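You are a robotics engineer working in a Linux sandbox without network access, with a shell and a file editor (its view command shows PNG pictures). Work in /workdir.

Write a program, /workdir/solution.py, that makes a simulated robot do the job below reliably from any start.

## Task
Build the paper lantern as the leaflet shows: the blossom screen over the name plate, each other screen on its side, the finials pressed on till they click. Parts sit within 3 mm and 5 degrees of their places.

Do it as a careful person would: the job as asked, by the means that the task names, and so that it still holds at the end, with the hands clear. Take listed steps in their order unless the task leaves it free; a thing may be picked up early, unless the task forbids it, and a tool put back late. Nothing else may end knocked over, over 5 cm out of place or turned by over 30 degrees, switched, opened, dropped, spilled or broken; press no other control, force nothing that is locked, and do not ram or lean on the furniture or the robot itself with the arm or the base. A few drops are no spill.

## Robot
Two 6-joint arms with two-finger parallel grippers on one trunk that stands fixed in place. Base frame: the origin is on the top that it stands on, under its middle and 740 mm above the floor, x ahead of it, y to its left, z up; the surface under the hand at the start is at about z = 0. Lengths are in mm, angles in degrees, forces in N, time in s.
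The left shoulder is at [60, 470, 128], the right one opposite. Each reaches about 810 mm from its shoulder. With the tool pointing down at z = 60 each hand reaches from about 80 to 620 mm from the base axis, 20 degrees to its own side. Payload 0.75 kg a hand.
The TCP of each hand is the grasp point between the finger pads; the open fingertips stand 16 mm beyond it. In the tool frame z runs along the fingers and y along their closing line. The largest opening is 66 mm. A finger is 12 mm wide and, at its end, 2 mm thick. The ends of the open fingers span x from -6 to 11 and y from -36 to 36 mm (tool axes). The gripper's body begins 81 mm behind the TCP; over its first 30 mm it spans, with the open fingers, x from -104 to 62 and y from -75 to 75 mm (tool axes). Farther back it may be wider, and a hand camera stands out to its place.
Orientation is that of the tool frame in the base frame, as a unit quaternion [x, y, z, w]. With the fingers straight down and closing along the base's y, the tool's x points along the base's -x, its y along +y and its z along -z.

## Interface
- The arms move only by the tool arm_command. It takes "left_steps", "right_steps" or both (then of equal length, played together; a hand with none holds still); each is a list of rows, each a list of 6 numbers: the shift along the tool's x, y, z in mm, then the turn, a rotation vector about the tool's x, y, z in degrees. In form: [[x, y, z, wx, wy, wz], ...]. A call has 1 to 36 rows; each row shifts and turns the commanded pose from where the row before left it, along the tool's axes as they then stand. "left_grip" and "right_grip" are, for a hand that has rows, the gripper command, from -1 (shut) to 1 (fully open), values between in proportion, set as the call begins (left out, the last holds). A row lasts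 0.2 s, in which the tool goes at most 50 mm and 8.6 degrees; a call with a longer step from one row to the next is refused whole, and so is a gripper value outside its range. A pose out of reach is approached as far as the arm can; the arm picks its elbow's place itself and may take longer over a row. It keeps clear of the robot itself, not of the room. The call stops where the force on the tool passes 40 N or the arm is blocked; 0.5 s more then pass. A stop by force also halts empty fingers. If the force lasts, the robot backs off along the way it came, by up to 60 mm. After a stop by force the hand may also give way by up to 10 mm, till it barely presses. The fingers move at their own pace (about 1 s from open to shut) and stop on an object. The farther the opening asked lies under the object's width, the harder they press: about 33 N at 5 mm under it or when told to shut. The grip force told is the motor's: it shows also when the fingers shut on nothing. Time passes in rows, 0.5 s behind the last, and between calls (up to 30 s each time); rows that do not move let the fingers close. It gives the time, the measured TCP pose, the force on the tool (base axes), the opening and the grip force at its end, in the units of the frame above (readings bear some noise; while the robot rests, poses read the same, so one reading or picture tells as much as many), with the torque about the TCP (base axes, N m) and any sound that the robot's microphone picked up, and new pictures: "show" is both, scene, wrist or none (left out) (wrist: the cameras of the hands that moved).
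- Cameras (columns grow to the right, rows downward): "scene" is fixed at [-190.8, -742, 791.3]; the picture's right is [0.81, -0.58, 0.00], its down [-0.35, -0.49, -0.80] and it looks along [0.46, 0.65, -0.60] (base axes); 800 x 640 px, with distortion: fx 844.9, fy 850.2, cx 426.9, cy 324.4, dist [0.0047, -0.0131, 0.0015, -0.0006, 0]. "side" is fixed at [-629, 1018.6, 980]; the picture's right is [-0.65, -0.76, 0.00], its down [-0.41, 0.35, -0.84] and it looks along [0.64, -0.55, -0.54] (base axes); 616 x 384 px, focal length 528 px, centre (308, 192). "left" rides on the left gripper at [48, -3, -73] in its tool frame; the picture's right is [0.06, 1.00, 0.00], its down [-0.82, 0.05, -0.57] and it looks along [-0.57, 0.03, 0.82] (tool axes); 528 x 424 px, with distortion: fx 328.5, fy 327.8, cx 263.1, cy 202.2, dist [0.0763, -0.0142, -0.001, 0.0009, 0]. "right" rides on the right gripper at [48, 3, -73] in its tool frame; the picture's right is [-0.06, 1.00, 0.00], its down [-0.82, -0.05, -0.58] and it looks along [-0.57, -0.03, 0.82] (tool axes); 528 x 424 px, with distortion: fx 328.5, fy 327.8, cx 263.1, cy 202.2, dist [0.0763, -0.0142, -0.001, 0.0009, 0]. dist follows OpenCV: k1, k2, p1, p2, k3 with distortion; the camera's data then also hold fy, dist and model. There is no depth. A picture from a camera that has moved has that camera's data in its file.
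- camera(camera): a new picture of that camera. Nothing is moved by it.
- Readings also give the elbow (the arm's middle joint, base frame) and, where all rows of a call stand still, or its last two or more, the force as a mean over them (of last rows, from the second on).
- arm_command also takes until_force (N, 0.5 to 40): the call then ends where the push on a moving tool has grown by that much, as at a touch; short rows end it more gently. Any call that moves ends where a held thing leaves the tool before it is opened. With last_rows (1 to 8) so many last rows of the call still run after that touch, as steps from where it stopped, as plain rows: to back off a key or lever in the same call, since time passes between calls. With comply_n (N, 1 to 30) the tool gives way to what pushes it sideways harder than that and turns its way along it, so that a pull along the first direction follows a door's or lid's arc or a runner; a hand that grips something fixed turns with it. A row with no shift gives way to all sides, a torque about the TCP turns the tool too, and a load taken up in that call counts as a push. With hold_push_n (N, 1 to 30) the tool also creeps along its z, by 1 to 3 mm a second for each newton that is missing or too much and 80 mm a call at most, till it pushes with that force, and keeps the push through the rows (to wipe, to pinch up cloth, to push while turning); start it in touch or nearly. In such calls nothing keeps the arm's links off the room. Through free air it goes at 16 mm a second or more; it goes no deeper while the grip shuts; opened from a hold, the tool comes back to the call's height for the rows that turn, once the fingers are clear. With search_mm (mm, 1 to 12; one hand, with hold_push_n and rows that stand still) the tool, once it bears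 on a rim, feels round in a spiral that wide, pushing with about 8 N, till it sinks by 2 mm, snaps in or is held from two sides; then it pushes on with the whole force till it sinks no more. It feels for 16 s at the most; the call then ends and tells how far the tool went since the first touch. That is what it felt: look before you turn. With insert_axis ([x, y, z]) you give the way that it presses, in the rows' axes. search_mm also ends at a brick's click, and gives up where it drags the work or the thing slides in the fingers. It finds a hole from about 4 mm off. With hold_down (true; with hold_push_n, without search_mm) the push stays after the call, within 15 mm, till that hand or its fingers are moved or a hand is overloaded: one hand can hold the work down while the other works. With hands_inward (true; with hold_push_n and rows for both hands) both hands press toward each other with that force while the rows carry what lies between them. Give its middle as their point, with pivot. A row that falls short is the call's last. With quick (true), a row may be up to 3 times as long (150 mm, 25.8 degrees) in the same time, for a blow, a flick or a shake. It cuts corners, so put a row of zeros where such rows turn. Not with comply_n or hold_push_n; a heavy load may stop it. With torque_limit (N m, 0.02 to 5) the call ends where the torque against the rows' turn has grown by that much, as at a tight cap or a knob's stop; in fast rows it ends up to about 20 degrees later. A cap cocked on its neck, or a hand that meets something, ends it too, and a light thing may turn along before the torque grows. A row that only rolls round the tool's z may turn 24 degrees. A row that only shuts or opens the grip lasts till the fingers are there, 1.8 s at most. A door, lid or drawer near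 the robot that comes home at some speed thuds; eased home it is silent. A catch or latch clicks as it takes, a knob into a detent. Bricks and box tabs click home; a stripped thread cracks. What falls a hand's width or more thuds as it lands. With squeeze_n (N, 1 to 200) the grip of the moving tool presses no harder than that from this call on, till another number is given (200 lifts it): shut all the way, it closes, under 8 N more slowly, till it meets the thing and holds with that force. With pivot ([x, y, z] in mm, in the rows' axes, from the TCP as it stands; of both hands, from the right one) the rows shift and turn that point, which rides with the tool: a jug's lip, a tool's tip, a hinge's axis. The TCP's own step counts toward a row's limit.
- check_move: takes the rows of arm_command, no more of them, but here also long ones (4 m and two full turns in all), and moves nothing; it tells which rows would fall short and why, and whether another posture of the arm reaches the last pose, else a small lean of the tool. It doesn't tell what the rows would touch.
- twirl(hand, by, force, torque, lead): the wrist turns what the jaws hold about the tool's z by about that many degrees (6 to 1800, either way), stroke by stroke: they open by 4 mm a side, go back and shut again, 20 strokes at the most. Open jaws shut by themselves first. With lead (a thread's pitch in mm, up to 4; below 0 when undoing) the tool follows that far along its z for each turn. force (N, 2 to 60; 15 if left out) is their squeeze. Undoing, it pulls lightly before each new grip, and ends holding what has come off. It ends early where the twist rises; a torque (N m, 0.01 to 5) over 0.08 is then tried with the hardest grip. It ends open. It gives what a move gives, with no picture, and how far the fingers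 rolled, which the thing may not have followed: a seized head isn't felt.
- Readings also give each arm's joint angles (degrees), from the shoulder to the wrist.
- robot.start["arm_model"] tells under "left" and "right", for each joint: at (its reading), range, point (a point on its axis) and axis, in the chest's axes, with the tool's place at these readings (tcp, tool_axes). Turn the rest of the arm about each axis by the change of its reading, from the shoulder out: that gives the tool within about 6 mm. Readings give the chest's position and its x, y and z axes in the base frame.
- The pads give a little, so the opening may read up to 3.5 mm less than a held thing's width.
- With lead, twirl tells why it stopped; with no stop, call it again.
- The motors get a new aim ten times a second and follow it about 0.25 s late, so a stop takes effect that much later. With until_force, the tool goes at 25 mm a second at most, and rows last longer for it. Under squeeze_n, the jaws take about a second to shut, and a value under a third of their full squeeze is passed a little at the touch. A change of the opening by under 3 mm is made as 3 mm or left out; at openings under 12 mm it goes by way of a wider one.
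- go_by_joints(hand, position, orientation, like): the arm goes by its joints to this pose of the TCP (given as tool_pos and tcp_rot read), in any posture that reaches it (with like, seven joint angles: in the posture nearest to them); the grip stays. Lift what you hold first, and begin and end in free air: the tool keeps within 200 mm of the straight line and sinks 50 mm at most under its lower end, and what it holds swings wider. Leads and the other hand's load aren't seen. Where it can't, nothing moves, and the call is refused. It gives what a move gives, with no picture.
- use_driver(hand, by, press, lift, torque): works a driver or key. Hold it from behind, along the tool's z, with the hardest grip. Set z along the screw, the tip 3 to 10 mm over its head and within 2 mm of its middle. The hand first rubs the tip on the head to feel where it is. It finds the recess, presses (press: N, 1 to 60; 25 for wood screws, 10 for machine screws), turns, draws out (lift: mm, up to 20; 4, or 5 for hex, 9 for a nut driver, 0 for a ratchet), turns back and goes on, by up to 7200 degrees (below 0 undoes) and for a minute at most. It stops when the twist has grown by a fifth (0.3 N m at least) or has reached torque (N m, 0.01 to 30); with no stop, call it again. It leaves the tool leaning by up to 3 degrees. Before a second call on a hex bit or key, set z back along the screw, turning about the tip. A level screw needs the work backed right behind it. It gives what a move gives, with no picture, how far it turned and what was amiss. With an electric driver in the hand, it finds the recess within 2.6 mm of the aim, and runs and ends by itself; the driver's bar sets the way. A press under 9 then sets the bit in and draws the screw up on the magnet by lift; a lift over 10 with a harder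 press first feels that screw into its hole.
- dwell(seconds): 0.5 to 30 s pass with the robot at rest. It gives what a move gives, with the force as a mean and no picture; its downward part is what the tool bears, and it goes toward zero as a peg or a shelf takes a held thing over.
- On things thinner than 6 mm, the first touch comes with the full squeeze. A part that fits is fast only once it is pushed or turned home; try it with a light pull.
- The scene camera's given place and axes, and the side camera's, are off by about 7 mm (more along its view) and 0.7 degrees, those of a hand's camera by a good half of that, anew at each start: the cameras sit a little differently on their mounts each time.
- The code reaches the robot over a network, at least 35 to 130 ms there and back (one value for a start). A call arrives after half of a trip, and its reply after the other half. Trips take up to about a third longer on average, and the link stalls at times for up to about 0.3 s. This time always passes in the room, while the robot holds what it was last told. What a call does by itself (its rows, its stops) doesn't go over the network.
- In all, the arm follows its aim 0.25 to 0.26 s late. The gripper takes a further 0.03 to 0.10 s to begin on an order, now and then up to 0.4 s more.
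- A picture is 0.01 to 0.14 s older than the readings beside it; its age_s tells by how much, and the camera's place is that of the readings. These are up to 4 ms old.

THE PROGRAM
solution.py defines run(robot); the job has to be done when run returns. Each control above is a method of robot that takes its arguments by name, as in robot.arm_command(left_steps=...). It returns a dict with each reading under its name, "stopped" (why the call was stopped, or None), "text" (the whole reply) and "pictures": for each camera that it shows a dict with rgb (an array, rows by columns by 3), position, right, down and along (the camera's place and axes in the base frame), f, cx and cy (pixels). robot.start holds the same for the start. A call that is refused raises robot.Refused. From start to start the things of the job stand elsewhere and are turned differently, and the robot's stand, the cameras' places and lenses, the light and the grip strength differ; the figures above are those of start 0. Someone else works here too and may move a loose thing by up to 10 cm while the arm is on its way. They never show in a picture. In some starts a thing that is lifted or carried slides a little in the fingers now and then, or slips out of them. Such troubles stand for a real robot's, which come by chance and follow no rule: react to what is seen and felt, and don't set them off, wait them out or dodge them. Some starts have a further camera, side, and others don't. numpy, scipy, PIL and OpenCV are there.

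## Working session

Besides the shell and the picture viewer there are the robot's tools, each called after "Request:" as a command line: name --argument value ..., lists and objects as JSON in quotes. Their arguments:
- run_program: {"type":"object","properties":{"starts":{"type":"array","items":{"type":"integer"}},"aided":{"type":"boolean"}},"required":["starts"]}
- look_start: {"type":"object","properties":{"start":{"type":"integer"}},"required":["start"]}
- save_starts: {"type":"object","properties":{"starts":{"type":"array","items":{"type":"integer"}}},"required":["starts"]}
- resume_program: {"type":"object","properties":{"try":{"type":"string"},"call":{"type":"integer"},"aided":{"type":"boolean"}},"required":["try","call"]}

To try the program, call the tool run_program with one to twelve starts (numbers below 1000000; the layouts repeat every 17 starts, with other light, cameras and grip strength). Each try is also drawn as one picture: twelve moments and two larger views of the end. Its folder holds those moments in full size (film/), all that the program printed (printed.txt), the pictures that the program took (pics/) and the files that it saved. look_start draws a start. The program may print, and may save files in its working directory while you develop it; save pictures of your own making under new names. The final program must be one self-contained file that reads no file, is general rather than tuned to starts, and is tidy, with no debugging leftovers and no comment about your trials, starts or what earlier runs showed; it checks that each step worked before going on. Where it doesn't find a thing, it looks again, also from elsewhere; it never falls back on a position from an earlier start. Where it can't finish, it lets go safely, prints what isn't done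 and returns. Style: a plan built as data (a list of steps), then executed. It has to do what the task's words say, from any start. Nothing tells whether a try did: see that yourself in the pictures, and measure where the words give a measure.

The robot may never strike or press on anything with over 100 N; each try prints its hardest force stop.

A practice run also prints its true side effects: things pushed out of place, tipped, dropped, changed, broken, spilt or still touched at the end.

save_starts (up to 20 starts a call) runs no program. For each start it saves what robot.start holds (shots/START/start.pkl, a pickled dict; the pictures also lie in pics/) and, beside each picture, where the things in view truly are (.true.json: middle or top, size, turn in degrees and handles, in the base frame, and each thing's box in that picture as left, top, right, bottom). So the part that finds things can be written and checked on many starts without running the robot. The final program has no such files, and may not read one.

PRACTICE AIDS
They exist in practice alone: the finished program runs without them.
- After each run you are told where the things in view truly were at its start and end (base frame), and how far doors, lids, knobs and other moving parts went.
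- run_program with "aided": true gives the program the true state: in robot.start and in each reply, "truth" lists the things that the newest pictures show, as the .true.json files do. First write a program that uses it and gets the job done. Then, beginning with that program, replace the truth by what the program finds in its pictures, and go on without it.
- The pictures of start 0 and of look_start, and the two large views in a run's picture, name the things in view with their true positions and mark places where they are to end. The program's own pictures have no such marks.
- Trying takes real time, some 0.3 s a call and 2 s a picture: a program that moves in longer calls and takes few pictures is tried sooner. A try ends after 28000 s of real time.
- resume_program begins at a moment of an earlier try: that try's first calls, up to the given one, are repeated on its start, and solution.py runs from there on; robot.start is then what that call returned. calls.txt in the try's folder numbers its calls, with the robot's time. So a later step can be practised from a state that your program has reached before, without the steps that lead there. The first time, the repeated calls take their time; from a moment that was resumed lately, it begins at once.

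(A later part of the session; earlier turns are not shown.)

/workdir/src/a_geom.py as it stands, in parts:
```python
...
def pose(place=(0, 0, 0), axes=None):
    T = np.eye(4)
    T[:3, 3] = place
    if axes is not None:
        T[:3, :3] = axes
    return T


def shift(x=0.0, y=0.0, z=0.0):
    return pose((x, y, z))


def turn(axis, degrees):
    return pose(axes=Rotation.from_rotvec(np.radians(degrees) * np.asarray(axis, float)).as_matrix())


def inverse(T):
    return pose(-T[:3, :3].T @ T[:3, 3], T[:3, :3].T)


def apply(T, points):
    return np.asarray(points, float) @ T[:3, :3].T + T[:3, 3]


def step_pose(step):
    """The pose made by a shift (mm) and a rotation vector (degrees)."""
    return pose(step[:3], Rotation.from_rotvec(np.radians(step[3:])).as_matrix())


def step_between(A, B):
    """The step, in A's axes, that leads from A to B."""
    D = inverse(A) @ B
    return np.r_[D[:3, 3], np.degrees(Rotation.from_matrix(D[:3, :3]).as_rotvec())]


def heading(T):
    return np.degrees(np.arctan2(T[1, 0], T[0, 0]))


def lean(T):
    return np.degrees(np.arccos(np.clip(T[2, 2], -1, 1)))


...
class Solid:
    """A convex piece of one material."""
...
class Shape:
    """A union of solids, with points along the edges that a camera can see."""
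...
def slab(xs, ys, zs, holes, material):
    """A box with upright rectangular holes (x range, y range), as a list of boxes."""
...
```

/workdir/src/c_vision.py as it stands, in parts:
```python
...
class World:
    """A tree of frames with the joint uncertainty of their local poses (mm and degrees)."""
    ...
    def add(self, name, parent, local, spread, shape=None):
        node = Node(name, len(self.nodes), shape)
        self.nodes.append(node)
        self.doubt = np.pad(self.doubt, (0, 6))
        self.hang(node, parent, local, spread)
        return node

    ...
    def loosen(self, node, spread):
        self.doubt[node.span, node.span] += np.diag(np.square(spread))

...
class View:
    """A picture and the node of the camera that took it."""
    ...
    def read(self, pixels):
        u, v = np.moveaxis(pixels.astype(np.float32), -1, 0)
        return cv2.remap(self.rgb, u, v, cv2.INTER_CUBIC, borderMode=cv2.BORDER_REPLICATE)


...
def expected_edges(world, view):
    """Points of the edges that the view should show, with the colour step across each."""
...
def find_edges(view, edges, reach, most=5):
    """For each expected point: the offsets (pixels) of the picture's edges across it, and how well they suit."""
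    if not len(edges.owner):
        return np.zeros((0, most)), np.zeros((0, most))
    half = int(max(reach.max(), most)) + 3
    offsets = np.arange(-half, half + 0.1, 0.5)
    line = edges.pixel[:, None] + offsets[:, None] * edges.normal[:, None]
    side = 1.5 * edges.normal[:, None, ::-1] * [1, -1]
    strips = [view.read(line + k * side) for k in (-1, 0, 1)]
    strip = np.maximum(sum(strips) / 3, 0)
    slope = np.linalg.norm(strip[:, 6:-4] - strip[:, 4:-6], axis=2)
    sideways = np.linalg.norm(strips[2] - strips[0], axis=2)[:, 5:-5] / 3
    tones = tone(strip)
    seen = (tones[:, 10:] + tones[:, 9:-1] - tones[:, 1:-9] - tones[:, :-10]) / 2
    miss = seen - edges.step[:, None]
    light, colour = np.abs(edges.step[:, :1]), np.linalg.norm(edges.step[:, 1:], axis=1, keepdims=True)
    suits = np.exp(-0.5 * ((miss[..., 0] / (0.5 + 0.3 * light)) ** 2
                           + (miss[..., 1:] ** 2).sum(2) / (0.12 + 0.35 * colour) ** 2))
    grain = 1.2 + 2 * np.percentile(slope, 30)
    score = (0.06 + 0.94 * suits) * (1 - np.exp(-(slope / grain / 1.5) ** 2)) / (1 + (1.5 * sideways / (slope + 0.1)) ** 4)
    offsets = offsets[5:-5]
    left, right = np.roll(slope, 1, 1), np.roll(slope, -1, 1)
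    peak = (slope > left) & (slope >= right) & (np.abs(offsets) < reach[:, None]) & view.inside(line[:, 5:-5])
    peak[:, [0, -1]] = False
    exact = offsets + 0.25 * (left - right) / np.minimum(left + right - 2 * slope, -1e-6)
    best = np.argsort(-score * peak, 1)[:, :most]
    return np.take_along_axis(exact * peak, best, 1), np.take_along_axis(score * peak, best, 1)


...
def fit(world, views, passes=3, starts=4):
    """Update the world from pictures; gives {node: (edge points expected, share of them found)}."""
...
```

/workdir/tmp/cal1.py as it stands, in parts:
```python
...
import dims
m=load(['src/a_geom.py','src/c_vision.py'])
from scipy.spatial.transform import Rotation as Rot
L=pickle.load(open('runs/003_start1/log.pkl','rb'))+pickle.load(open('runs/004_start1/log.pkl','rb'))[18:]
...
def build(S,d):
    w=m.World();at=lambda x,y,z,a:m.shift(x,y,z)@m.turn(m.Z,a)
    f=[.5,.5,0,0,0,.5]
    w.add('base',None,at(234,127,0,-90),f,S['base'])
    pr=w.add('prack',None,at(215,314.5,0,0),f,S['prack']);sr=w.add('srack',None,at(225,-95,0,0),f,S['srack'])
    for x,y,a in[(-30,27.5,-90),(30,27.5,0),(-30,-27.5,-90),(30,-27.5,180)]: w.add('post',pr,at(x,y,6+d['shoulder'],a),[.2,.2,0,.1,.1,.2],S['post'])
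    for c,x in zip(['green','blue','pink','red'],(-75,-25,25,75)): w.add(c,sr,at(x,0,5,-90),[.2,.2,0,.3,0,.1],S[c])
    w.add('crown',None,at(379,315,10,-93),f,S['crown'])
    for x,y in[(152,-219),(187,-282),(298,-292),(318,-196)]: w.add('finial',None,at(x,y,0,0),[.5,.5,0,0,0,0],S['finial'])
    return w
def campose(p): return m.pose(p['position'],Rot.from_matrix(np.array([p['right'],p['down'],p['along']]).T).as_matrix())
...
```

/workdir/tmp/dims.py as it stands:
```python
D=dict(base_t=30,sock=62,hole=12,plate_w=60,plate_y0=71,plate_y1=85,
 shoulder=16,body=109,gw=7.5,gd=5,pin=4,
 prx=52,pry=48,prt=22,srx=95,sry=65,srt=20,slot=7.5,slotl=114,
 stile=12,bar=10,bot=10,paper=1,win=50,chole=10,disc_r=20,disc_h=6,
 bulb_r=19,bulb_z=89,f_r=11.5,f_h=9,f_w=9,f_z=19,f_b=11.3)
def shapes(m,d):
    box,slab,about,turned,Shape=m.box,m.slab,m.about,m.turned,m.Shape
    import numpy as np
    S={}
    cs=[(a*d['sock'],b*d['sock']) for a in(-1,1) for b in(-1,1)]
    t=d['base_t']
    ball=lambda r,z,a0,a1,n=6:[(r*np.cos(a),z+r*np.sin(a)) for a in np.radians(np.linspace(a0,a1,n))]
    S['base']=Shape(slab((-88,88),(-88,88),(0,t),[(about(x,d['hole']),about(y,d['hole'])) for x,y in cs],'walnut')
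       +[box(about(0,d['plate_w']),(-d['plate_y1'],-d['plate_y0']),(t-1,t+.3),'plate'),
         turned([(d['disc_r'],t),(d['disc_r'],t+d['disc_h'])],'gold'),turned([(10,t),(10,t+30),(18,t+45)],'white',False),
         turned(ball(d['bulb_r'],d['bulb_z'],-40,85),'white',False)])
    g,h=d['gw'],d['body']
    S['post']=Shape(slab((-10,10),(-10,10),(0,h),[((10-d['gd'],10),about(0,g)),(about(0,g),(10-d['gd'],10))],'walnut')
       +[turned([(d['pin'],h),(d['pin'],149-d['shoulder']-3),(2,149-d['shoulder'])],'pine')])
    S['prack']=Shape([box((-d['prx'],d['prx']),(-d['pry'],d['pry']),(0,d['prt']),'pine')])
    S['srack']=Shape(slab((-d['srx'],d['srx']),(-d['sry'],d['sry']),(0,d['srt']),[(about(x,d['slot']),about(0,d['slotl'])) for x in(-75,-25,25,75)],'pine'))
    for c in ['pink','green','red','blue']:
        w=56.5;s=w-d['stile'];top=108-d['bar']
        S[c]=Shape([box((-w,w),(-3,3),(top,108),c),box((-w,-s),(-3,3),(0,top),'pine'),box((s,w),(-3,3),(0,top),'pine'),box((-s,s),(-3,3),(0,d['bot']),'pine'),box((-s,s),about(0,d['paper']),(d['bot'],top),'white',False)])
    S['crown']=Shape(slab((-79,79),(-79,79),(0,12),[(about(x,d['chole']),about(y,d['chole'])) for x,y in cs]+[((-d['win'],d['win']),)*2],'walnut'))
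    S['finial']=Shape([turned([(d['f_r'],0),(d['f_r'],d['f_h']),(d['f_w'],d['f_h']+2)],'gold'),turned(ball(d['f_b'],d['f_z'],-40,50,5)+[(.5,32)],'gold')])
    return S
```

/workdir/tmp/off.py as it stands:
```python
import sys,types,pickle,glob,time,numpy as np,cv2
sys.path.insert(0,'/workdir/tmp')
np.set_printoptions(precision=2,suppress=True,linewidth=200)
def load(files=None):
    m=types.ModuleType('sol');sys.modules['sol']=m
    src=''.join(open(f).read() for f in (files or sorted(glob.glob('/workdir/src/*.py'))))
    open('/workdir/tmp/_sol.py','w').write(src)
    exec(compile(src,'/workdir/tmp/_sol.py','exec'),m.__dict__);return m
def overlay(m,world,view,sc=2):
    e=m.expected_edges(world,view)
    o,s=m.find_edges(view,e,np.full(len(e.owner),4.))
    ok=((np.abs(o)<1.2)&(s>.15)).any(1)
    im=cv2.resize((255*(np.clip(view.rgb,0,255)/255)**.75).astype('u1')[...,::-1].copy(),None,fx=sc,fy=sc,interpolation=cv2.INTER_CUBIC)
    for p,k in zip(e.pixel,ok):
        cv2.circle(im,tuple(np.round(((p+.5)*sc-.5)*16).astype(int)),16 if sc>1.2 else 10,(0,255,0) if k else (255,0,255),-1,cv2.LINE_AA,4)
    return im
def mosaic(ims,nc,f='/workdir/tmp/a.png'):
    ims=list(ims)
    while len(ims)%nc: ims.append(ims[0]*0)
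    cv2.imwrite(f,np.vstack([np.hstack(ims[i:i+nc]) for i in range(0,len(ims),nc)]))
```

View /workdir/tmp/a.png

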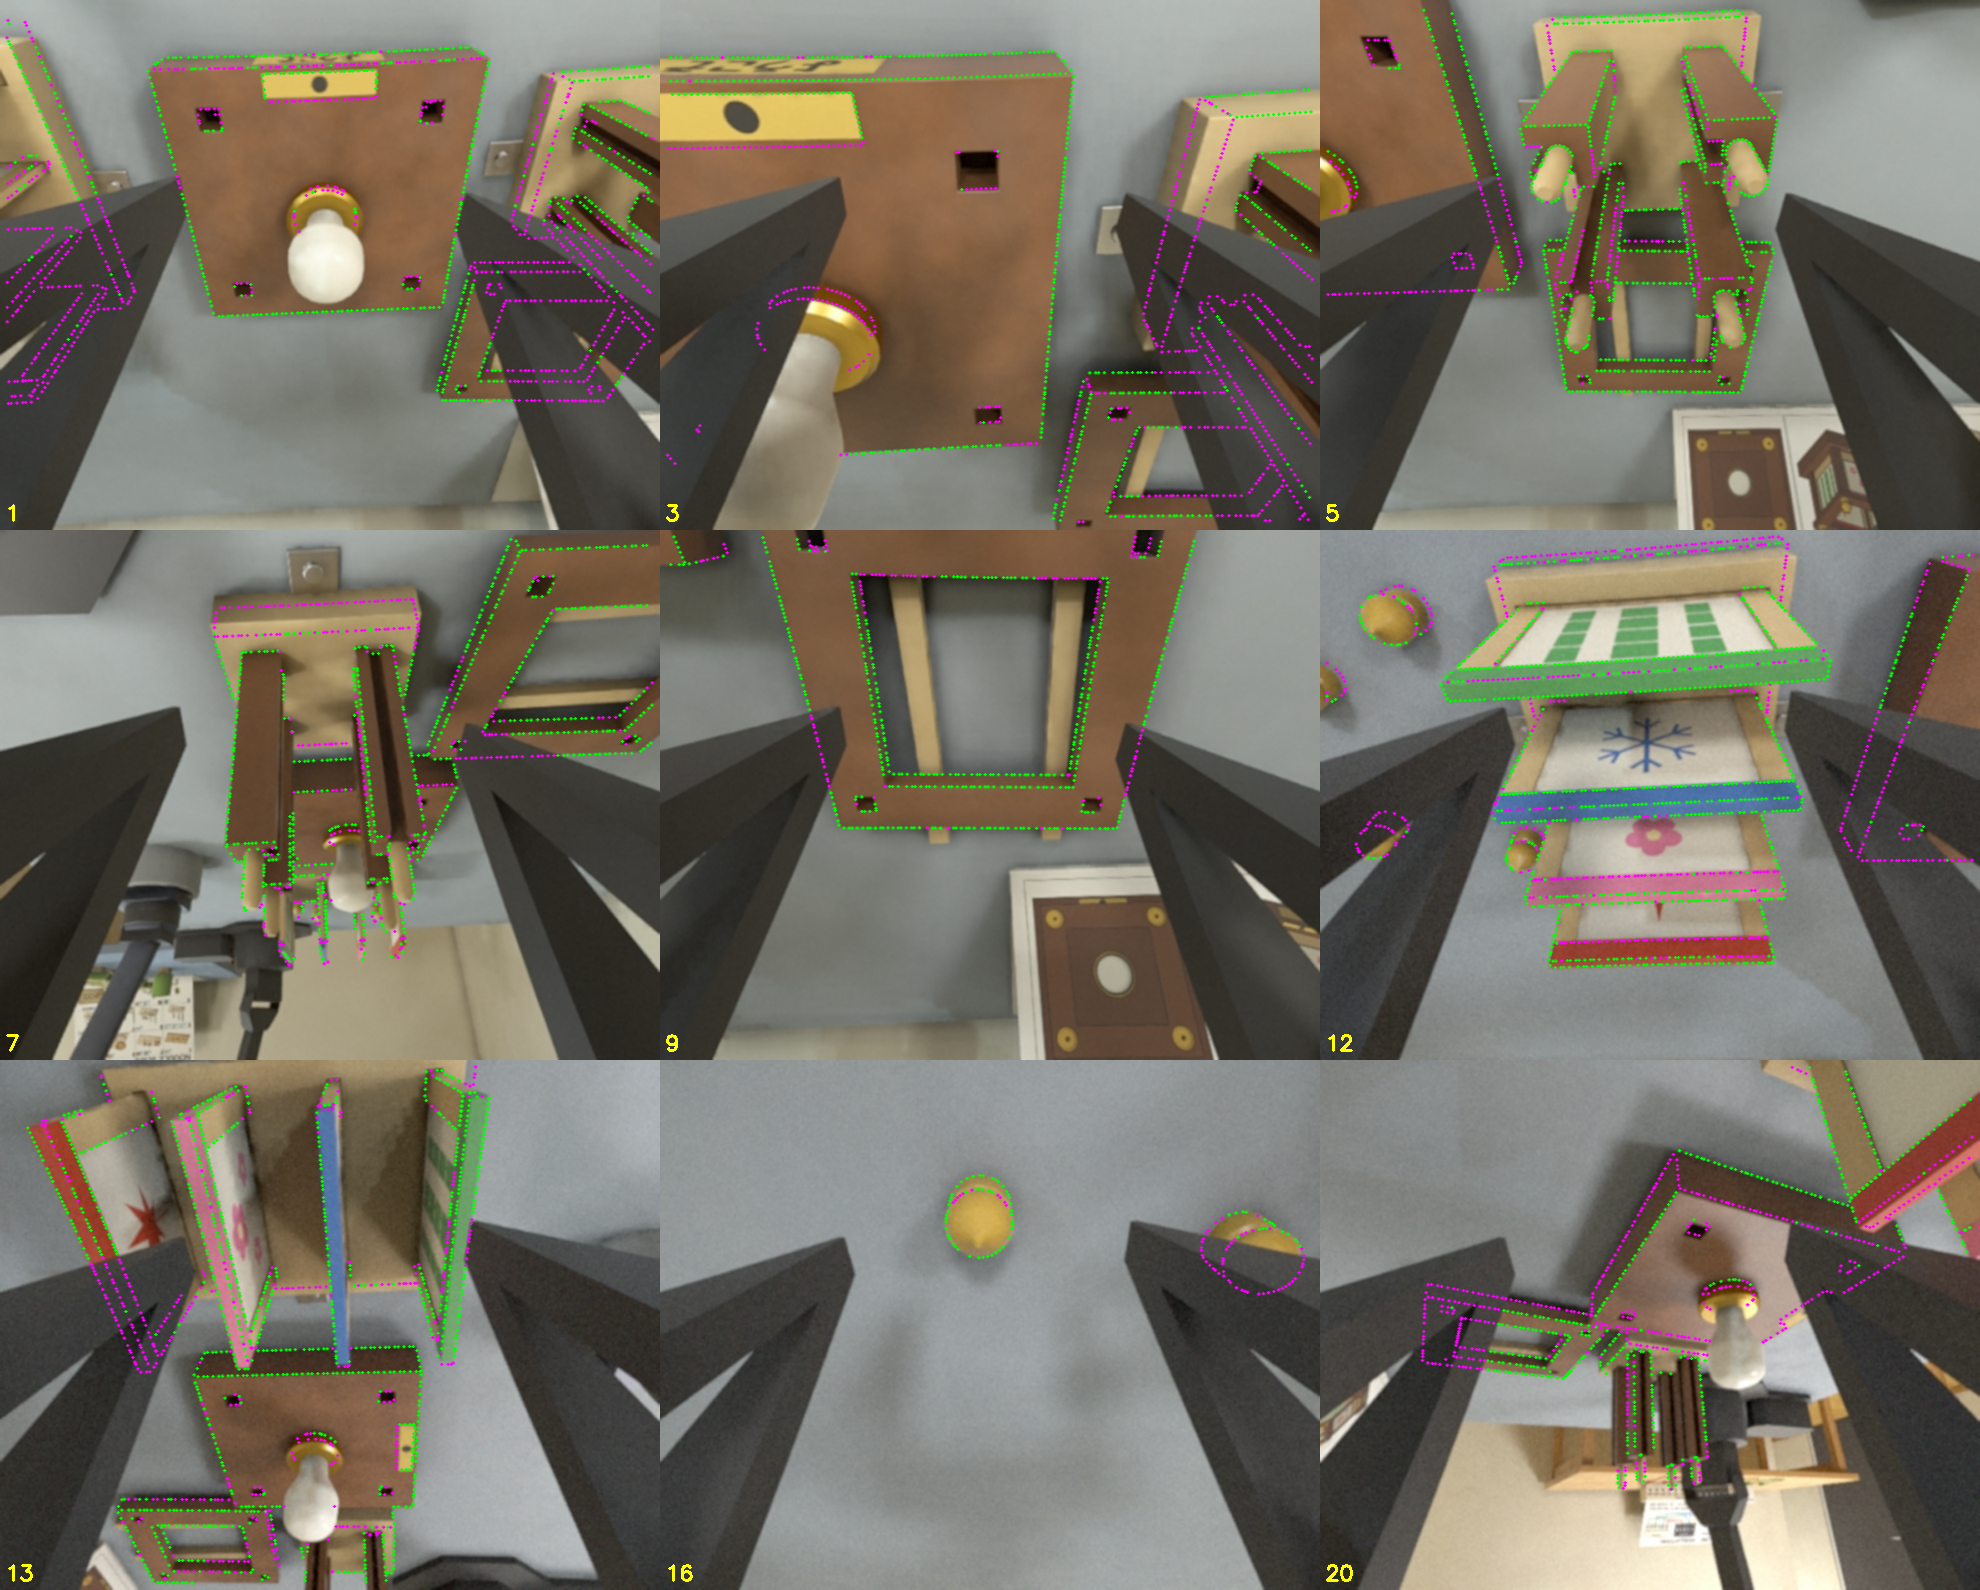

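```bash
cd /workdir; cat > tmp/joint.py <<'E'
from off import *
from scipy.spatial import cKDTree
def joint(m,w,views,d,sig,shapes,keyof,reaches=(10,7,5,4,3,3),verbose=True):
    """bundle adjust poses and dims. keyof: node->shape key"""
    names=[k for k in d if sig.get(k,0)>0];d=dict(d);d0=dict(d)
    val,vec=np.linalg.eigh(w.doubt);root=vec[:,val>1e-7]*np.sqrt(val[val>1e-7]);r=root.shape[1]
    before=[n.local for n in w.nodes];z=np.zeros(r+len(names))
    for reach in reaches:
        S=shapes(m,d);der={}
        for n in w.nodes:
            if keyof(n) in S: n.shape=S[keyof(n)]
        for k in names:
            S2=shapes(m,{**d,k:d[k]+0.01})
            for key in S:
                a,b=S[key].edges,S2[key].edges
                if len(a)==0: continue
                f=lambda e:np.c_[e[:,:3],(e[:,6:9]+e[:,9:12])*.3]
                j=cKDTree(f(b)).query(f(a))[1];dv=(b[j,:3]-a[:,:3])/0.01;dv[np.abs(dv).max(1)>6]=0
                der[key,k]=dv
        trees={k:cKDTree(S[k].edges[:,:3]) for k in S if len(S[k].edges)}
        As=[];O=[];Sc=[];own=[]
        for v in views:
            e=m.expected_edges(w,v);o,s=m.find_edges(v,e,np.full(len(e.owner),float(reach)))
            B=np.zeros((len(e.owner),len(names)))
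            for i in np.unique(e.owner):
                n=w.nodes[i];mine=e.owner==i
                if keyof(n) not in S: continue
                j=trees[keyof(n)].query(m.apply(m.inverse(n.pose),e.point[mine]))[1]
                for c,k in enumerate(names): B[mine,c]=(e.J[mine][:,n.span][:,:3]*der[keyof(n),k][j]).sum(1)*sig[k]
            As.append(np.c_[e.J@root,B]);O.append(o);Sc.append(s);own.append(e.owner)
        A=np.vstack(As);O=np.vstack(O)+(A@z)[:,None];Sc=np.vstack(Sc)
        for tol in np.geomspace(reach/2,.6,10):
            miss=O-(A@z)[:,None];sh=Sc*np.exp(-.5*miss**2/tol**2);sh/=sh.sum(1,keepdims=True)+.1
            wt=sh.sum(1)/1.0;aim=(sh*O).sum(1)/(sh.sum(1)+1e-12)
            C=np.linalg.inv(np.eye(len(z))+(A.T*wt)@A);z=C@(A.T@(wt*aim))
        ch=root@z[:r]
        for n,l in zip(w.nodes,before): n.local=l@m.step_pose(ch[n.span])
        for c,k in enumerate(names): d[k]=d0[k]+z[r+c]*sig[k]
        res=aim-A@z
        print('reach',reach,'n',len(A),'w',wt.mean().round(3),'rms',np.sqrt((wt*res**2).sum()/wt.sum()).round(3),flush=True)
    if verbose: print(' '.join('%s=%.2f(%.2f)'%(k,d[k],sig[k]*np.sqrt(C[r+c,r+c])) for c,k in enumerate(names)))
    return d
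E
python3 - <<'E'
import re
s=open('/workdir/tmp/dims.py').read()
s=s.replace("base_t=30","base_t=26").replace("prx=52,pry=48","prx=52,pry=52").replace("srx=95,sry=65","srx=92,sry=69").replace("hole=12,","hole=13,").replace("disc_r=20","disc_r=22")
s=s.replace("(0,h),[(","(d['shoulder'],h),[(").replace("h=d['gw'],d['body']","h=d['gw'],d['top']").replace("body=109","top=125").replace("149-d['shoulder']","149")
s=s.replace("shoulder=16,","shoulder=16,bh=88,ch=79,ph=10,sw=56.5,sh=108,st=3,")
s=s.replace("(-88,88),(-88,88)","(-d['bh'],d['bh']),(-d['bh'],d['bh'])").replace("(-79,79),(-79,79)","(-d['ch'],d['ch']),(-d['ch'],d['ch'])")
s=s.replace("slab((-10,10),(-10,10)","slab((-P,P),(-P,P)").replace("(10-d['gd'],10)","(P-d['gd'],P)").replace("    g,h=","    P=d['ph'];T=(-d['st'],d['st'])\n    g,h=").replace("(-3,3)","T").replace("w=56.5","w=d['sw']").replace("top=108-","top=d['sh']-").replace("(top,108)","(top,d['sh'])")
open('/workdir/tmp/dims.py','w').write(s)
s=open('/workdir/tmp/cal1.py').read().replace("6+d['shoulder']","6");open('/workdir/tmp/cal1.py','w').write(s)
E
cat > tmp/cal2.py <<'E'
from cal1 import *
from joint import joint
res,_=pickle.load(open('tmp/cal1.pkl','rb'))
w=build(S,d);views=[];hs=[]
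for i,(n,side,rd,r) in enumerate(L):
    p=r['pictures'][side];T=m.pose(rd[side+'_tool_pos'],Rot.from_quat(rd[side+'_tcp_rot']).as_matrix())
    h=w.add('h',None,res[i],[5,5,5,2,2,2]);c=w.add('c',h,m.inverse(T)@campose(p),[0]*6);views.append(m.View(p,c));hs.append((T,h))
sig={k:2. for k in d};sig.update(bulb_r=0,bulb_z=0,paper=0)
d=joint(m,w,views,d,sig,dims.shapes,lambda n:n.name,(12,10,8,6,5,4,3,3))
for n in w.nodes[:16]: print(n.name,n.place,round(m.heading(n.pose),2),round(m.lean(n.pose),2))
for i,(T,h) in enumerate(hs): print(i,L[i][1],m.step_between(T,h.pose))
pickle.dump((d,[h.pose for T,h in hs],[n.local for n in w.nodes[:16]]),open('tmp/cal2.pkl','wb'))
mosaic([overlay(m,w,views[i],1.25) for i in(1,3,5,7,9,12,13,20,22)],3)
E
export OPENBLAS_NUM_THREADS=2; python3 tmp/cal1.py >/dev/null; time python3 tmp/cal2.py
```

```text
Traceback (most recent call last):
  File "/workdir/tmp/cal1.py", line 2, in <module>
    import dims
  File "/workdir/tmp/dims.py", line 2, in <module>
    shoulder=16,bh=88,ch=79,ph=10,sw=d['sw'],sh=108,st=3,top=125,gw=7.5,gd=5,pin=4,
                                     ^
NameError: name 'd' is not defined. Did you mean: 'id'?
Traceback (most recent call last):
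  File "/workdir/tmp/cal2.py", line 1, in <module>
    from cal1 import *
  File "/workdir/tmp/cal1.py", line 2, in <module>
    import dims
  File "/workdir/tmp/dims.py", line 2, in <module>
    shoulder=16,bh=88,ch=79,ph=10,sw=d['sw'],sh=108,st=3,top=125,gw=7.5,gd=5,pin=4,
                                     ^
NameError: name 'd' is not defined. Did you mean: 'id'?

real	0m0.143s
user	0m0.210s
sys	0m0.029s
```

View /workdir/tmp/a.png

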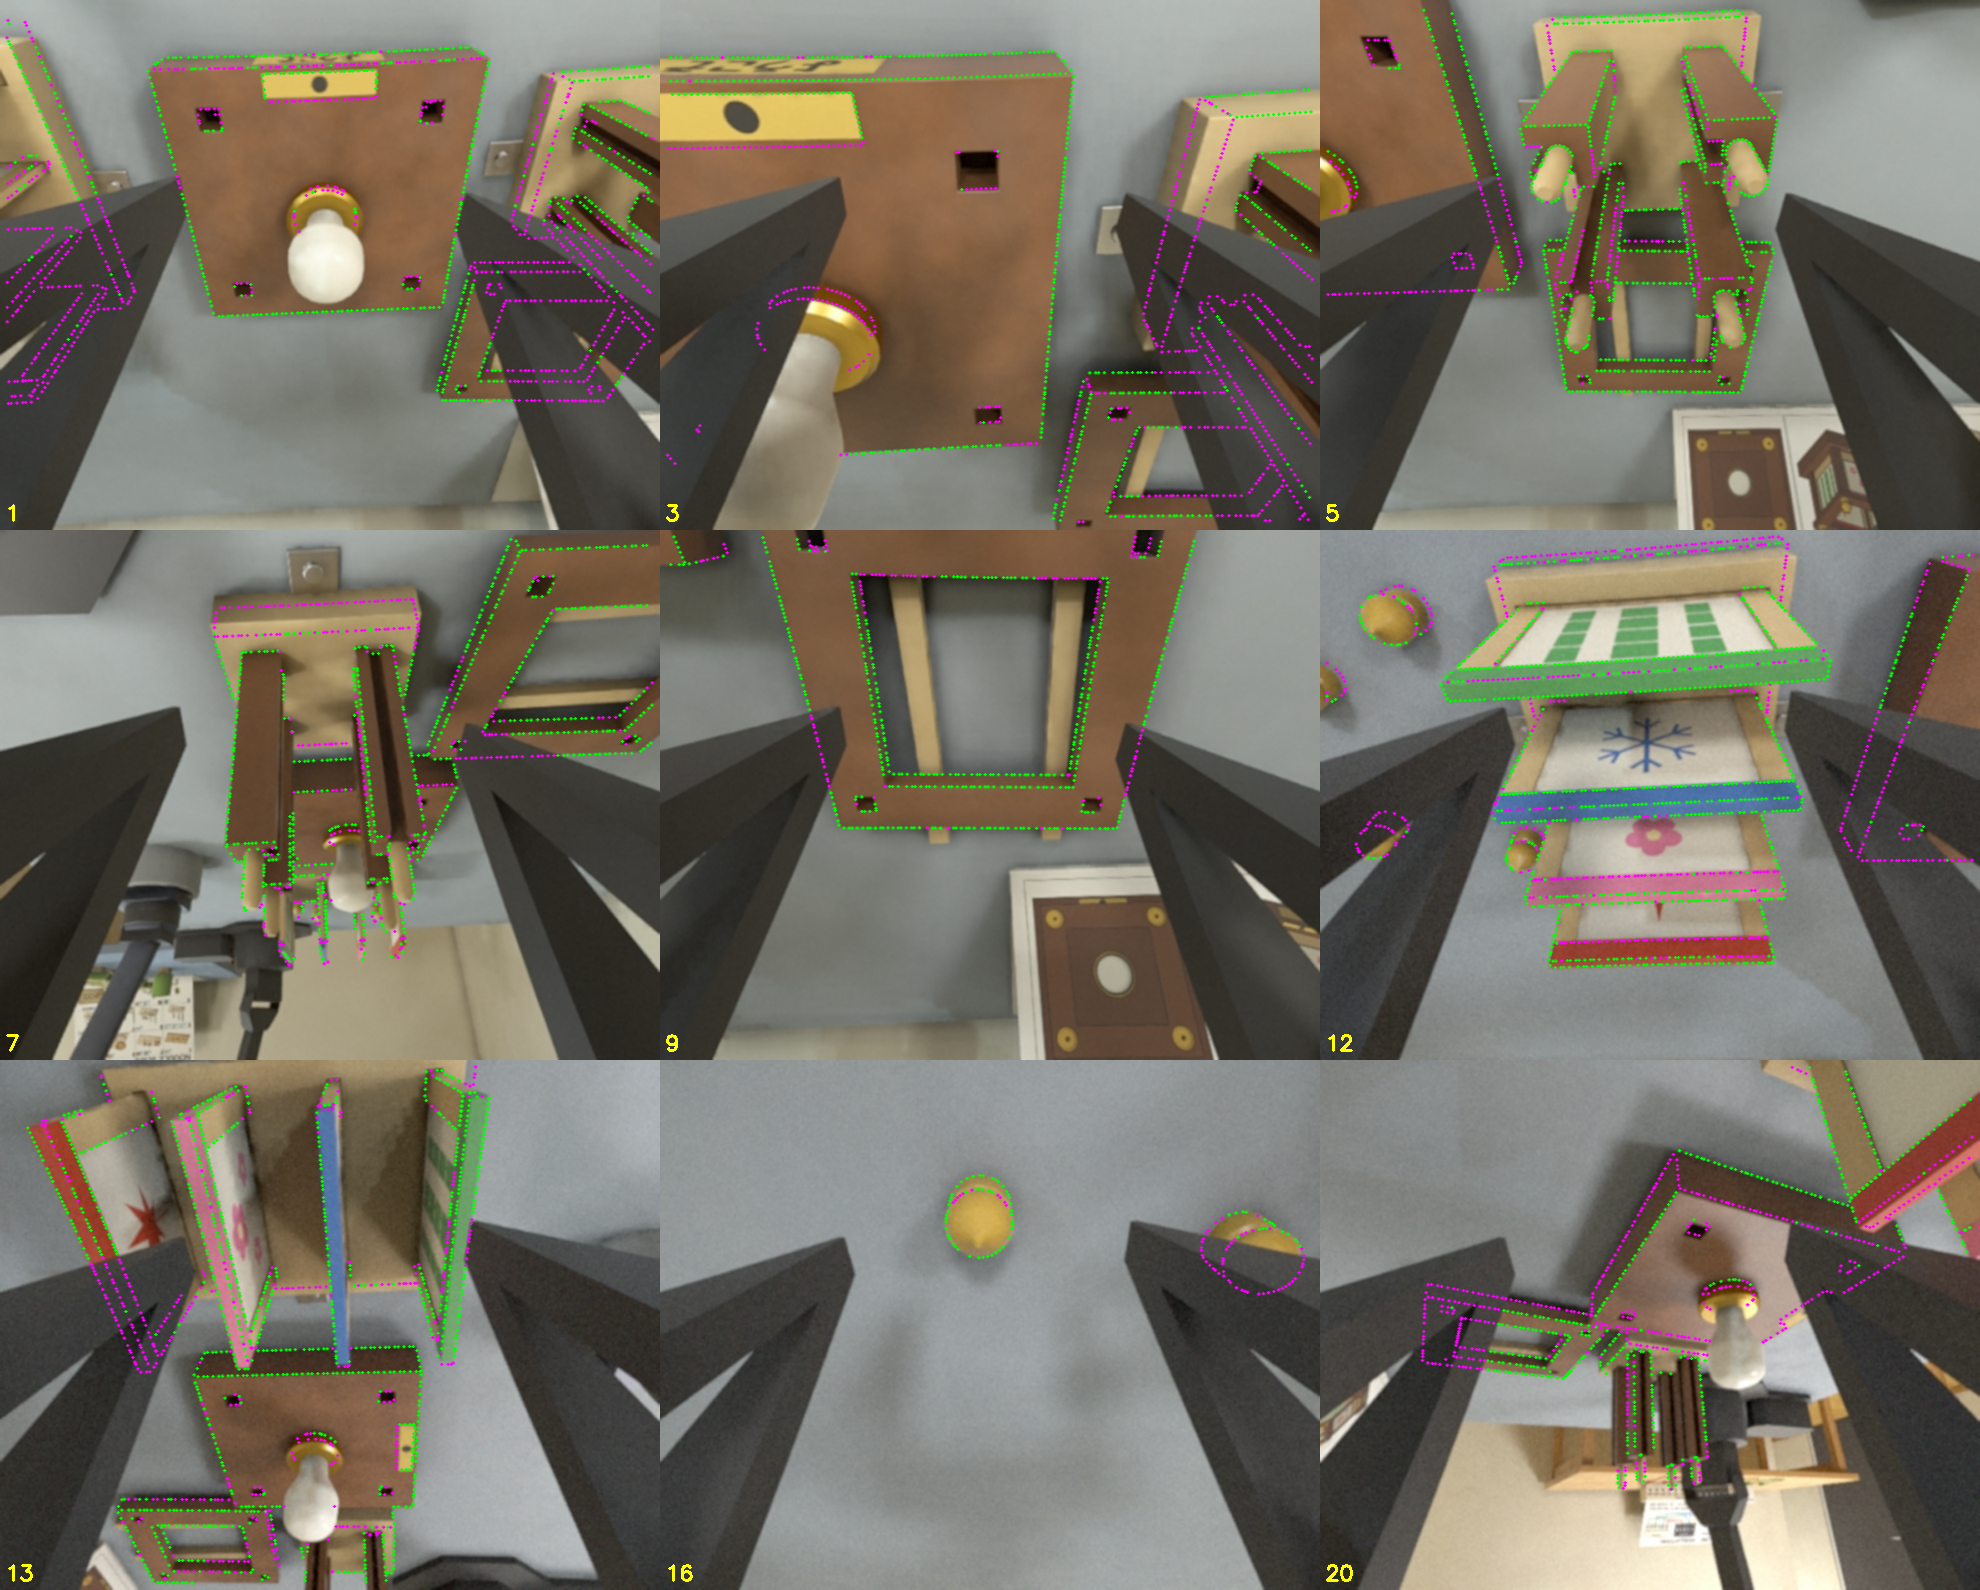

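```bash
cd /workdir; sed -i "s/sw=d\['sw'\],sh/sw=56.5,sh/" tmp/dims.py; export OPENBLAS_NUM_THREADS=2; python3 tmp/cal1.py >/dev/null; time python3 tmp/cal2.py
```

```text
reach 12 n 29527 w 0.584 rms 0.361
reach 10 n 28767 w 0.608 rms 0.339
reach 8 n 29487 w 0.602 rms 0.344
reach 6 n 29641 w 0.599 rms 0.343
reach 5 n 29648 w 0.596 rms 0.341
reach 4 n 29657 w 0.596 rms 0.341
reach 3 n 29690 w 0.596 rms 0.34
reach 3 n 29717 w 0.595 rms 0.341
base_t=33.26(0.05) sock=62.12(0.05) hole=12.41(0.09) plate_w=60.35(0.24) plate_y0=73.21(0.07) plate_y1=85.40(0.07) shoulder=15.91(0.10) bh=87.81(0.05) ch=78.93(0.05) ph=9.99(0.01) sw=56.37(0.05) sh=107.33(0.10) st=2.92(0.01) top=125.87(0.08) gw=6.72(0.08) gd=4.91(0.09) pin=4.04(0.02) prx=52.06(0.05) pry=55.01(0.05) prt=21.29(0.07) srx=90.14(0.07) sry=68.10(0.07) srt=24.92(0.08) slot=8.35(0.11) slotl=116.36(0.29) stile=11.79(0.05) bar=11.55(0.04) bot=10.00(2.00) win=50.25(0.04) chole=9.76(0.10) disc_r=23.77(0.05) disc_h=10.90(0.10) f_r=10.96(0.09) f_h=8.94(1.26) f_w=9.00(2.00) f_z=15.70(0.26) f_b=11.40(0.06)
base [233.73 127.31   0.  ] -90.23 0.0
prack [214.95 315.19   0.  ] 0.02 0.0
srack [225.04 -95.44   0.  ] -0.03 0.0
post [184.93 342.73   6.  ] -90.0 0.1
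post [245.02 342.77   6.  ] -0.04 0.12
post [184.98 287.68   6.  ] -89.99 0.13
post [245.   287.78   6.  ] -179.99 0.12
green [149.9 -95.6   5. ] -89.95 0.02
blue [200.04 -95.56   5.  ] -89.97 0.07
pink [250.19 -95.58   5.  ] -90.01 0.17
red [300.18 -95.49   5.  ] -90.1 0.11
crown [379.13 314.92  10.  ] -92.73 0.0
finial [ 152.12 -218.85    0.  ] 0.0 0.0
finial [ 186.96 -282.27    0.  ] 0.0 0.0
finial [ 298.11 -292.      0.  ] 0.0 0.0
finial [ 318.23 -196.58    0.  ] 0.0 0.0
0 left [ 3.68  0.38  0.32 -0.35  0.1   5.  ]
1 left [ 3.88  0.2   0.63 -0.28  0.2   5.02]
2 left [ 3.64  0.33  0.97 -0.25  0.1   5.01]
3 left [ 3.86 -0.46  1.06 -0.5   0.16  5.02]
4 left [ 3.79  0.7   0.73 -0.41  0.09  5.  ]
5 left [ 3.54  0.58  0.63 -0.38  0.06  4.99]
6 left [ 2.05  0.38  0.71 -0.64  0.17  4.98]
7 left [ 2.27  0.59  1.34 -0.64  0.45  5.07]
8 left [ 0.7   1.94  0.23 -0.19  0.65  5.04]
9 left [ 3.66  0.6   0.44 -0.5   0.01  4.99]
10 left [ 3.69 -0.18  0.06 -0.63  0.38  4.83]
11 right [ 0.51  2.56  0.72  0.49 -1.36  0.64]
12 right [ 0.03  3.23  1.    0.4  -1.25  0.2 ]
13 right [-2.02  0.51  0.85  1.96  0.41  0.33]
14 right [-2.06  1.01  0.85  1.91  0.65  0.2 ]
15 right [ 0.11  1.5   1.78  1.37 -1.33  0.49]
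16 right [-4.52  1.24  0.94  0.65  1.5  -0.48]
17 right [-0.15  1.58 -0.01 -0.22 -2.06 -1.59]
18 right [-1.38  2.02  1.26  1.47  0.26 -0.33]
19 right [-2.02  3.57  0.52  1.03 -0.4  -0.48]
20 right [ 0.01  1.06  2.79  0.9   1.65 -0.02]
21 right [1.01 1.68 5.19 0.41 1.71 0.3 ]
22 right [0.88 1.72 5.78 0.36 1.64 0.39]
23 right [-0.6   1.97  2.14  1.33  0.62 -0.42]
24 right [-1.05  3.99  0.65  0.95 -0.48 -0.43]
25 right [-0.44  2.54  0.7   1.04 -0.72 -0.01]
26 left [ 1.9   1.68  0.27 -0.59  0.22  4.97]
27 left [ 2.83  0.18  0.78 -0.38  0.05  4.99]
28 left [ 4.09  0.86  1.1  -0.46 -0.03  5.01]
29 left [ 2.07  1.98  1.29 -0.58  0.23  4.92]
30 left [ 3.35  3.42 -0.25 -0.21  0.46  5.19]
31 left [ 4.34  1.99  1.   -0.36  0.2   4.97]
32 left [ 3.74  0.94  0.83 -0.49  0.03  5.  ]
33 left [ 1.66  2.7  -0.08 -0.3   0.63  5.23]
34 left [ 2.15  0.79  0.77 -0.69  0.47  4.99]
real	1m51.481s
user	2m9.692s
sys	0m1.118s
```

```bash
cd /workdir; python3 -c "
import cv2
a=cv2.imread('tmp/a.png');cv2.imwrite('tmp/b.png',__import__('numpy').hstack([a[0:530,660:1320],a[1060:,660:1980]]))"
```

```text
(no output)
```

View /workdir/tmp/b.png

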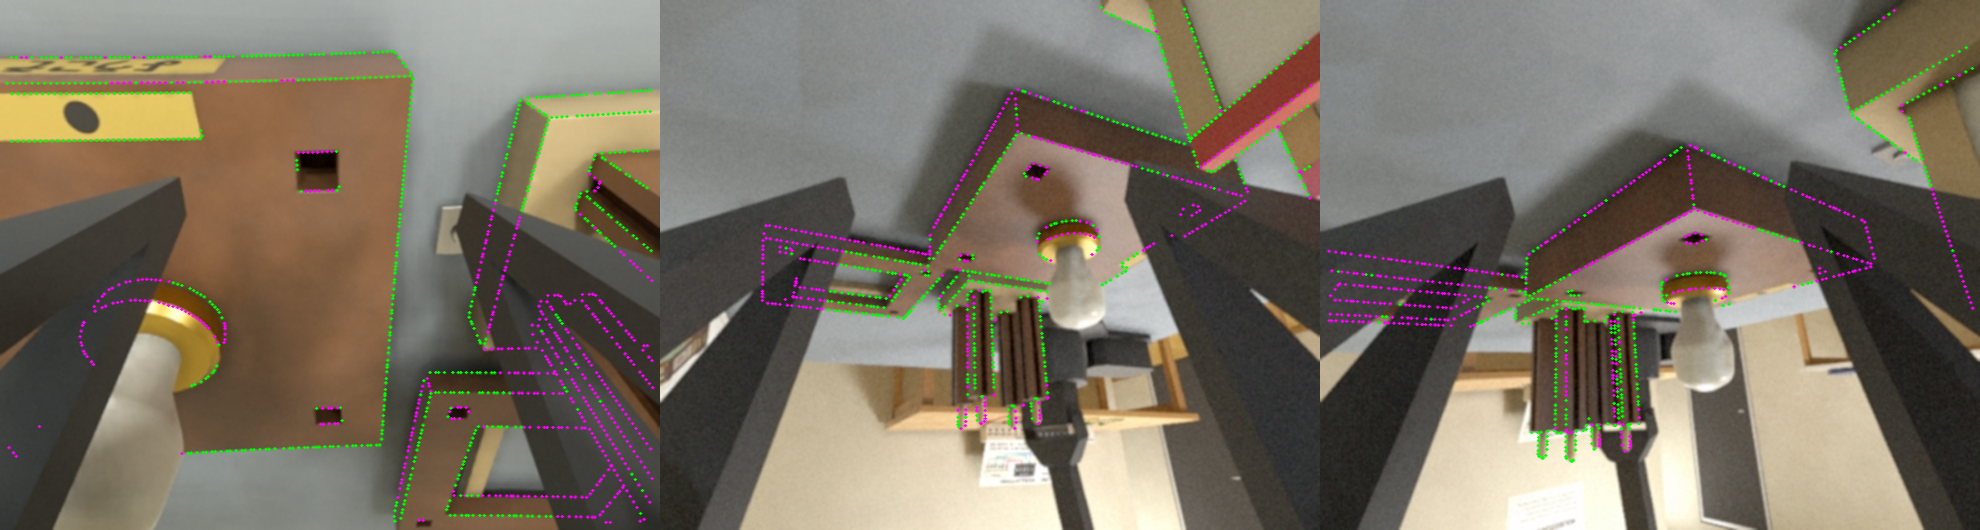

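```bash
cd /workdir; python3 - <<'E'
s=open('src/c_vision.py').read()
old=s[s.index("    light, colour = np.abs(edges.step"):s.index("    grain = ")]
new='''    deeper = np.abs(seen[..., 0]) * (seen[..., 0] * edges.step[:, :1] > 0)
    light = 0.5 + 0.3 * np.abs(edges.step[:, :1]) + 0.6 * deeper
    colour = 0.12 + 0.35 * np.linalg.norm(edges.step[:, 1:], axis=1, keepdims=True) + 0.2 * deeper
    suits = np.exp(-0.5 * ((miss[..., 0] / light) ** 2 + (miss[..., 1:] ** 2).sum(2) / colour ** 2))
'''
open('src/c_vision.py','w').write(s.replace(old,new))
E
cat > tmp/kin.py <<'E'
from cal1 import *
from scipy.optimize import least_squares
d,H,_=pickle.load(open('tmp/cal2.pkl','rb'))
st=pickle.load(open('shots/1/start.pkl','rb'))
def fk(side,q):
    a=st['arm_model'][side];T=m.pose(st['chest position'],np.array(st['chest axes']).T);fr=[]
    for k in range(7):
        if k==2: continue
        ax=np.array(a['axis'][k]);ax/=np.linalg.norm(ax);p=np.array(a['point'][k])
        T=T@m.pose(p)@m.turn(ax,q[k]-a['at'][k])@m.pose(-p);fr.append((m.apply(T,p),T[:3,:3]@ax))
    return T@m.pose(a['tcp'],Rot.from_matrix(np.array(a['tool_axes']).T).as_matrix()),fr
for side in['left','right']:
    rows=[]
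    for i,(n,s,rd,r) in enumerate(L):
        if s!=side or i in(8,15,16,17): continue
        T=m.pose(rd[side+'_tool_pos'],Rot.from_quat(rd[side+'_tcp_rot']).as_matrix())
        F,fr=fk(side,rd[side+'_joint angles'])
        J=np.array([np.r_[T[:3,:3].T@np.cross(a,T[:3,3]-p)*np.pi/180,T[:3,:3].T@a] for p,a in fr]).T
        # gravity moment stand-ins
        cm=[(fr[1][0]+fr[2][0])/2,(fr[2][0]+fr[4][0])/2,(fr[4][0]+T[:3,3])/2];ms=[.8,.8,.8]
        tq=np.array([sum(w*np.cross(c-p,-m.Z)@a for c,w,kk in zip(cm,ms,(1,2,5)) if kk>=k)/100 for k,(p,a) in enumerate(fr)])
        rows.append((i,J,tq,m.step_between(T,H[i]),m.step_between(T,F)))
    print(side,'fk err max',np.abs([r[4] for r in rows]).max(0))
    for useg in(0,1):
        W=np.array([2,2,2,8,8,8.])
        A=np.vstack([np.c_[J,np.eye(6),J*tq*useg]*W[:,None] for i,J,tq,e,_ in rows]);b=np.concatenate([r[3]*W for r in rows])
        pr=1/np.r_[[3]*6,3,3,3,.4,.4,.4,[1]*6]
        x=np.linalg.lstsq(np.vstack([A,np.diag(pr)]),np.r_[b,np.zeros(18)],rcond=None)[0]
        res=(b-A@x).reshape(-1,6)/W
        print(' off',x[:6],'mount',x[6:12],'sag',x[12:],'\n rms',res.std(0),'max',np.abs(res).max(0))
E
python3 tmp/kin.py
cat > tmp/cal3.py <<'E'
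from cal1 import *
from joint import joint
fd=dict(x0=-6,x1=6,y0=0,y1=2,zt=16,X0=-25,X1=25,Y0=1.5,Y1=18)
def fshapes(m,d):
    pts=np.array([(x,y,d['zt']) for x in(d['x0'],d['x1']) for y in(d['y0'],d['y1'])]+[(x,y,-40) for x in(d['X0'],d['X1']) for y in(d['Y0'],d['Y1'])])
    S={}
    for k,s in(('fp',1),('fm',-1)):
        sh=m.Shape([m.Solid(pts*[1,s,1],'black')]);e=sh.edges
        n1,n2=e[:,6:9],e[:,9:12];has=lambda v:np.maximum(n1@v,n2@v)>.8
        inner=m.Y*-s
        sh.edges=e[(e[:,2]>-25)&~(has(m.X)&has(inner))];S[k]=sh
    return S
FS=fshapes(m,fd)
L4=pickle.load(open('runs/004_start1/log.pkl','rb'))[:12]
groups=[[(s,rd,r['pictures'][s]) for n,s,rd,r in L4 if s==side and rd[s+'_finger_gap']>3] for side in('left','right')]
for k in range(17):
    st=pickle.load(open(f'shots/{k}/start.pkl','rb'))
    for s in('left','right'): groups.append([(s,st,st['pictures'][s])])
w=m.World();views=[];mounts=[]
class V(m.View): pass
k=0
for g in groups:
    s,rd,p=g[0];T=m.pose(rd[s+'_tool_pos'],Rot.from_quat(rd[s+'_tcp_rot']).as_matrix());M=m.inverse(T)@campose(p)
    if len(mounts)<4: print(M[:3].ravel().round(4).tolist())
    w1=m.World();c=w1.add('c',None,m.shift(0,0,2000)@M,[3,3,3,.4,.4,.4]);a=w1.add('fp',None,m.shift(0,33,2000),[0]*6,FS['fp']);b=w1.add('fm',None,m.shift(0,-33,2000),[0]*6,FS['fm'])
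    m.fit(w1,[m.View(p,c)],3,8)
    cam=w.add('c',None,m.shift(0,0,-2000)@c.local,[3,3,3,.4,.4,.4]);mounts.append((cam,M))
    for s,rd,p in g:
        v=m.View(p,cam);v.gap=rd[s+'_finger_gap'];views.append(v)
a=w.add('fp',None,np.eye(4),[0]*6,FS['fp']);b=w.add('fm',None,np.eye(4),[0]*6,FS['fm'])
ee=m.expected_edges;cast0=m.cast
def cast(world,cam,flat):
    up=m.shift(0,0,2000);old=[n.local for n in world.nodes]
    C=cam.local;cam.local=m.turn(m.X,180)@m.shift(0,0,-2000)@C
    for n in(a,b): n.local=m.turn(m.X,180)@m.shift(0,0,-2000)@n.local
    h=cast0(world,cam,flat)
    for n,l in zip(world.nodes,old): n.local=l
    return h
m.cast=cast
def ex(world,v):
    a.local=m.shift(0,v.gap/2);b.local=m.shift(0,-v.gap/2);return ee(world,v)
m.expected_edges=ex
sig={k:5. for k in fd}
for it in range(2):
    fd=joint(m,w,views,fd,sig,fshapes,lambda n:n.name,(25,16,10,6,4) if it==0 else (6,4,3))
    E=np.array([m.step_between(M,c.local) for c,M in mounts]);Et=np.array([c.local[:3,3]-M[:3,3] for c,M in mounts])
    print('mount err mean',Et.mean(0),E.mean(0)[3:],'std',Et.std(0),E.std(0)[3:])
    w.doubt*=0
    for c,M in mounts:
        w.loosen(c,[3,3,3,.4,.4,.4])
print(Et[:2],Et[4:6])
mosaic([overlay(m,w,views[i],1.) for i in(0,3,4,12)],4)
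E
python3 tmp/cal3.py
```

```text
left fk err max [0.8  0.71 0.53 0.13 0.13 0.12]
 off [ 0.18 -0.07 -0.16 -0.06  0.08 -4.7 ] mount [ 3.08  1.11  1.77 -0.48  0.26  0.11] sag [0. 0. 0. 0. 0. 0.] 
 rms [0.4  0.7  0.34 0.13 0.14 0.08] max [0.69 1.89 0.85 0.31 0.45 0.2 ]
 off [ 0.18 -0.11  0.14 -0.04  0.17 -4.69] mount [ 3.04  1.11  2.2  -0.48  0.25  0.11] sag [-0.    0.01 -0.1   0.29  0.37 -0.01] 
 rms [0.4  0.71 0.34 0.12 0.13 0.09] max [0.7  1.93 0.85 0.28 0.43 0.21]
right fk err max [0.75 0.39 0.51 0.11 0.08 0.11]
 off [ 0.72  0.11 -0.19 -1.45 -0.36  1.11] mount [0.71 1.33 0.84 0.45 0.23 0.02] sag [0. 0. 0. 0. 0. 0.] 
 rms [0.47 0.38 0.38 0.05 0.06 0.07] max [0.89 0.67 1.07 0.14 0.13 0.16]
 off [ 0.72  0.14  0.16 -1.4  -0.32  1.12] mount [0.52 1.22 0.96 0.48 0.15 0.01] sag [ 0.   -0.01 -0.1   0.4   0.17 -0.01] 
 rms [0.39 0.33 0.36 0.06 0.09 0.06] max [0.75 0.72 1.   0.13 0.15 0.12]
[0.0584, -0.815, -0.5766, 47.5577, 0.9983, 0.0489, 0.032, -2.3147, 0.0021, -0.5774, 0.8164, -72.2067]
[-0.0623, -0.8158, -0.575, 47.6384, 0.9981, -0.0506, -0.0363, 3.4616, 0.0005, -0.5761, 0.8174, -72.9376]
[0.0605, -0.8178, -0.5724, 47.0826, 0.9982, 0.0488, 0.0357, -2.5174, -0.0012, -0.5735, 0.8192, -72.6481]
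[-0.0595, -0.8172, -0.5733, 47.6129, 0.9982, -0.0498, -0.0327, 3.1953, -0.0018, -0.5742, 0.8187, -72.9535]
reach 25 n 5252 w 0.77 rms 0.261
reach 16 n 5896 w 0.808 rms 0.207
reach 10 n 6062 w 0.807 rms 0.198
reach 6 n 6056 w 0.807 rms 0.193
reach 4 n 6058 w 0.807 rms 0.19
x0=-4.85(0.51) x1=5.15(0.51) y0=0.03(0.03) y1=1.82(0.20) zt=23.98(0.51) X0=-27.80(0.54) X1=18.03(0.51) Y0=6.43(0.08) Y1=29.95(0.42)
mount err mean [-2.07 -0.47  3.24] [ 0.03 -0.01 -0.13] std [1.86 2.82 7.11] [0.3  0.46 0.63]
reach 6 n 6061 w 0.808 rms 0.177
reach 4 n 6051 w 0.808 rms 0.175
reach 3 n 6050 w 0.808 rms 0.174
x0=-4.82(0.51) x1=5.18(0.51) y0=0.01(0.03) y1=1.74(0.21) zt=24.00(0.51) X0=-27.90(0.54) X1=17.98(0.51) Y0=6.48(0.08) Y1=30.14(0.42)
mount err mean [-2.07 -0.6   3.24] [ 0.03  0.03 -0.15] std [1.86 3.14 7.52] [0.33 0.59 0.65]
[[-0.3  -0.34  8.52]
 [-3.67  0.74  7.35]] [[-2.97  0.73 -7.02]
 [-3.61  0.89  7.58]]
```

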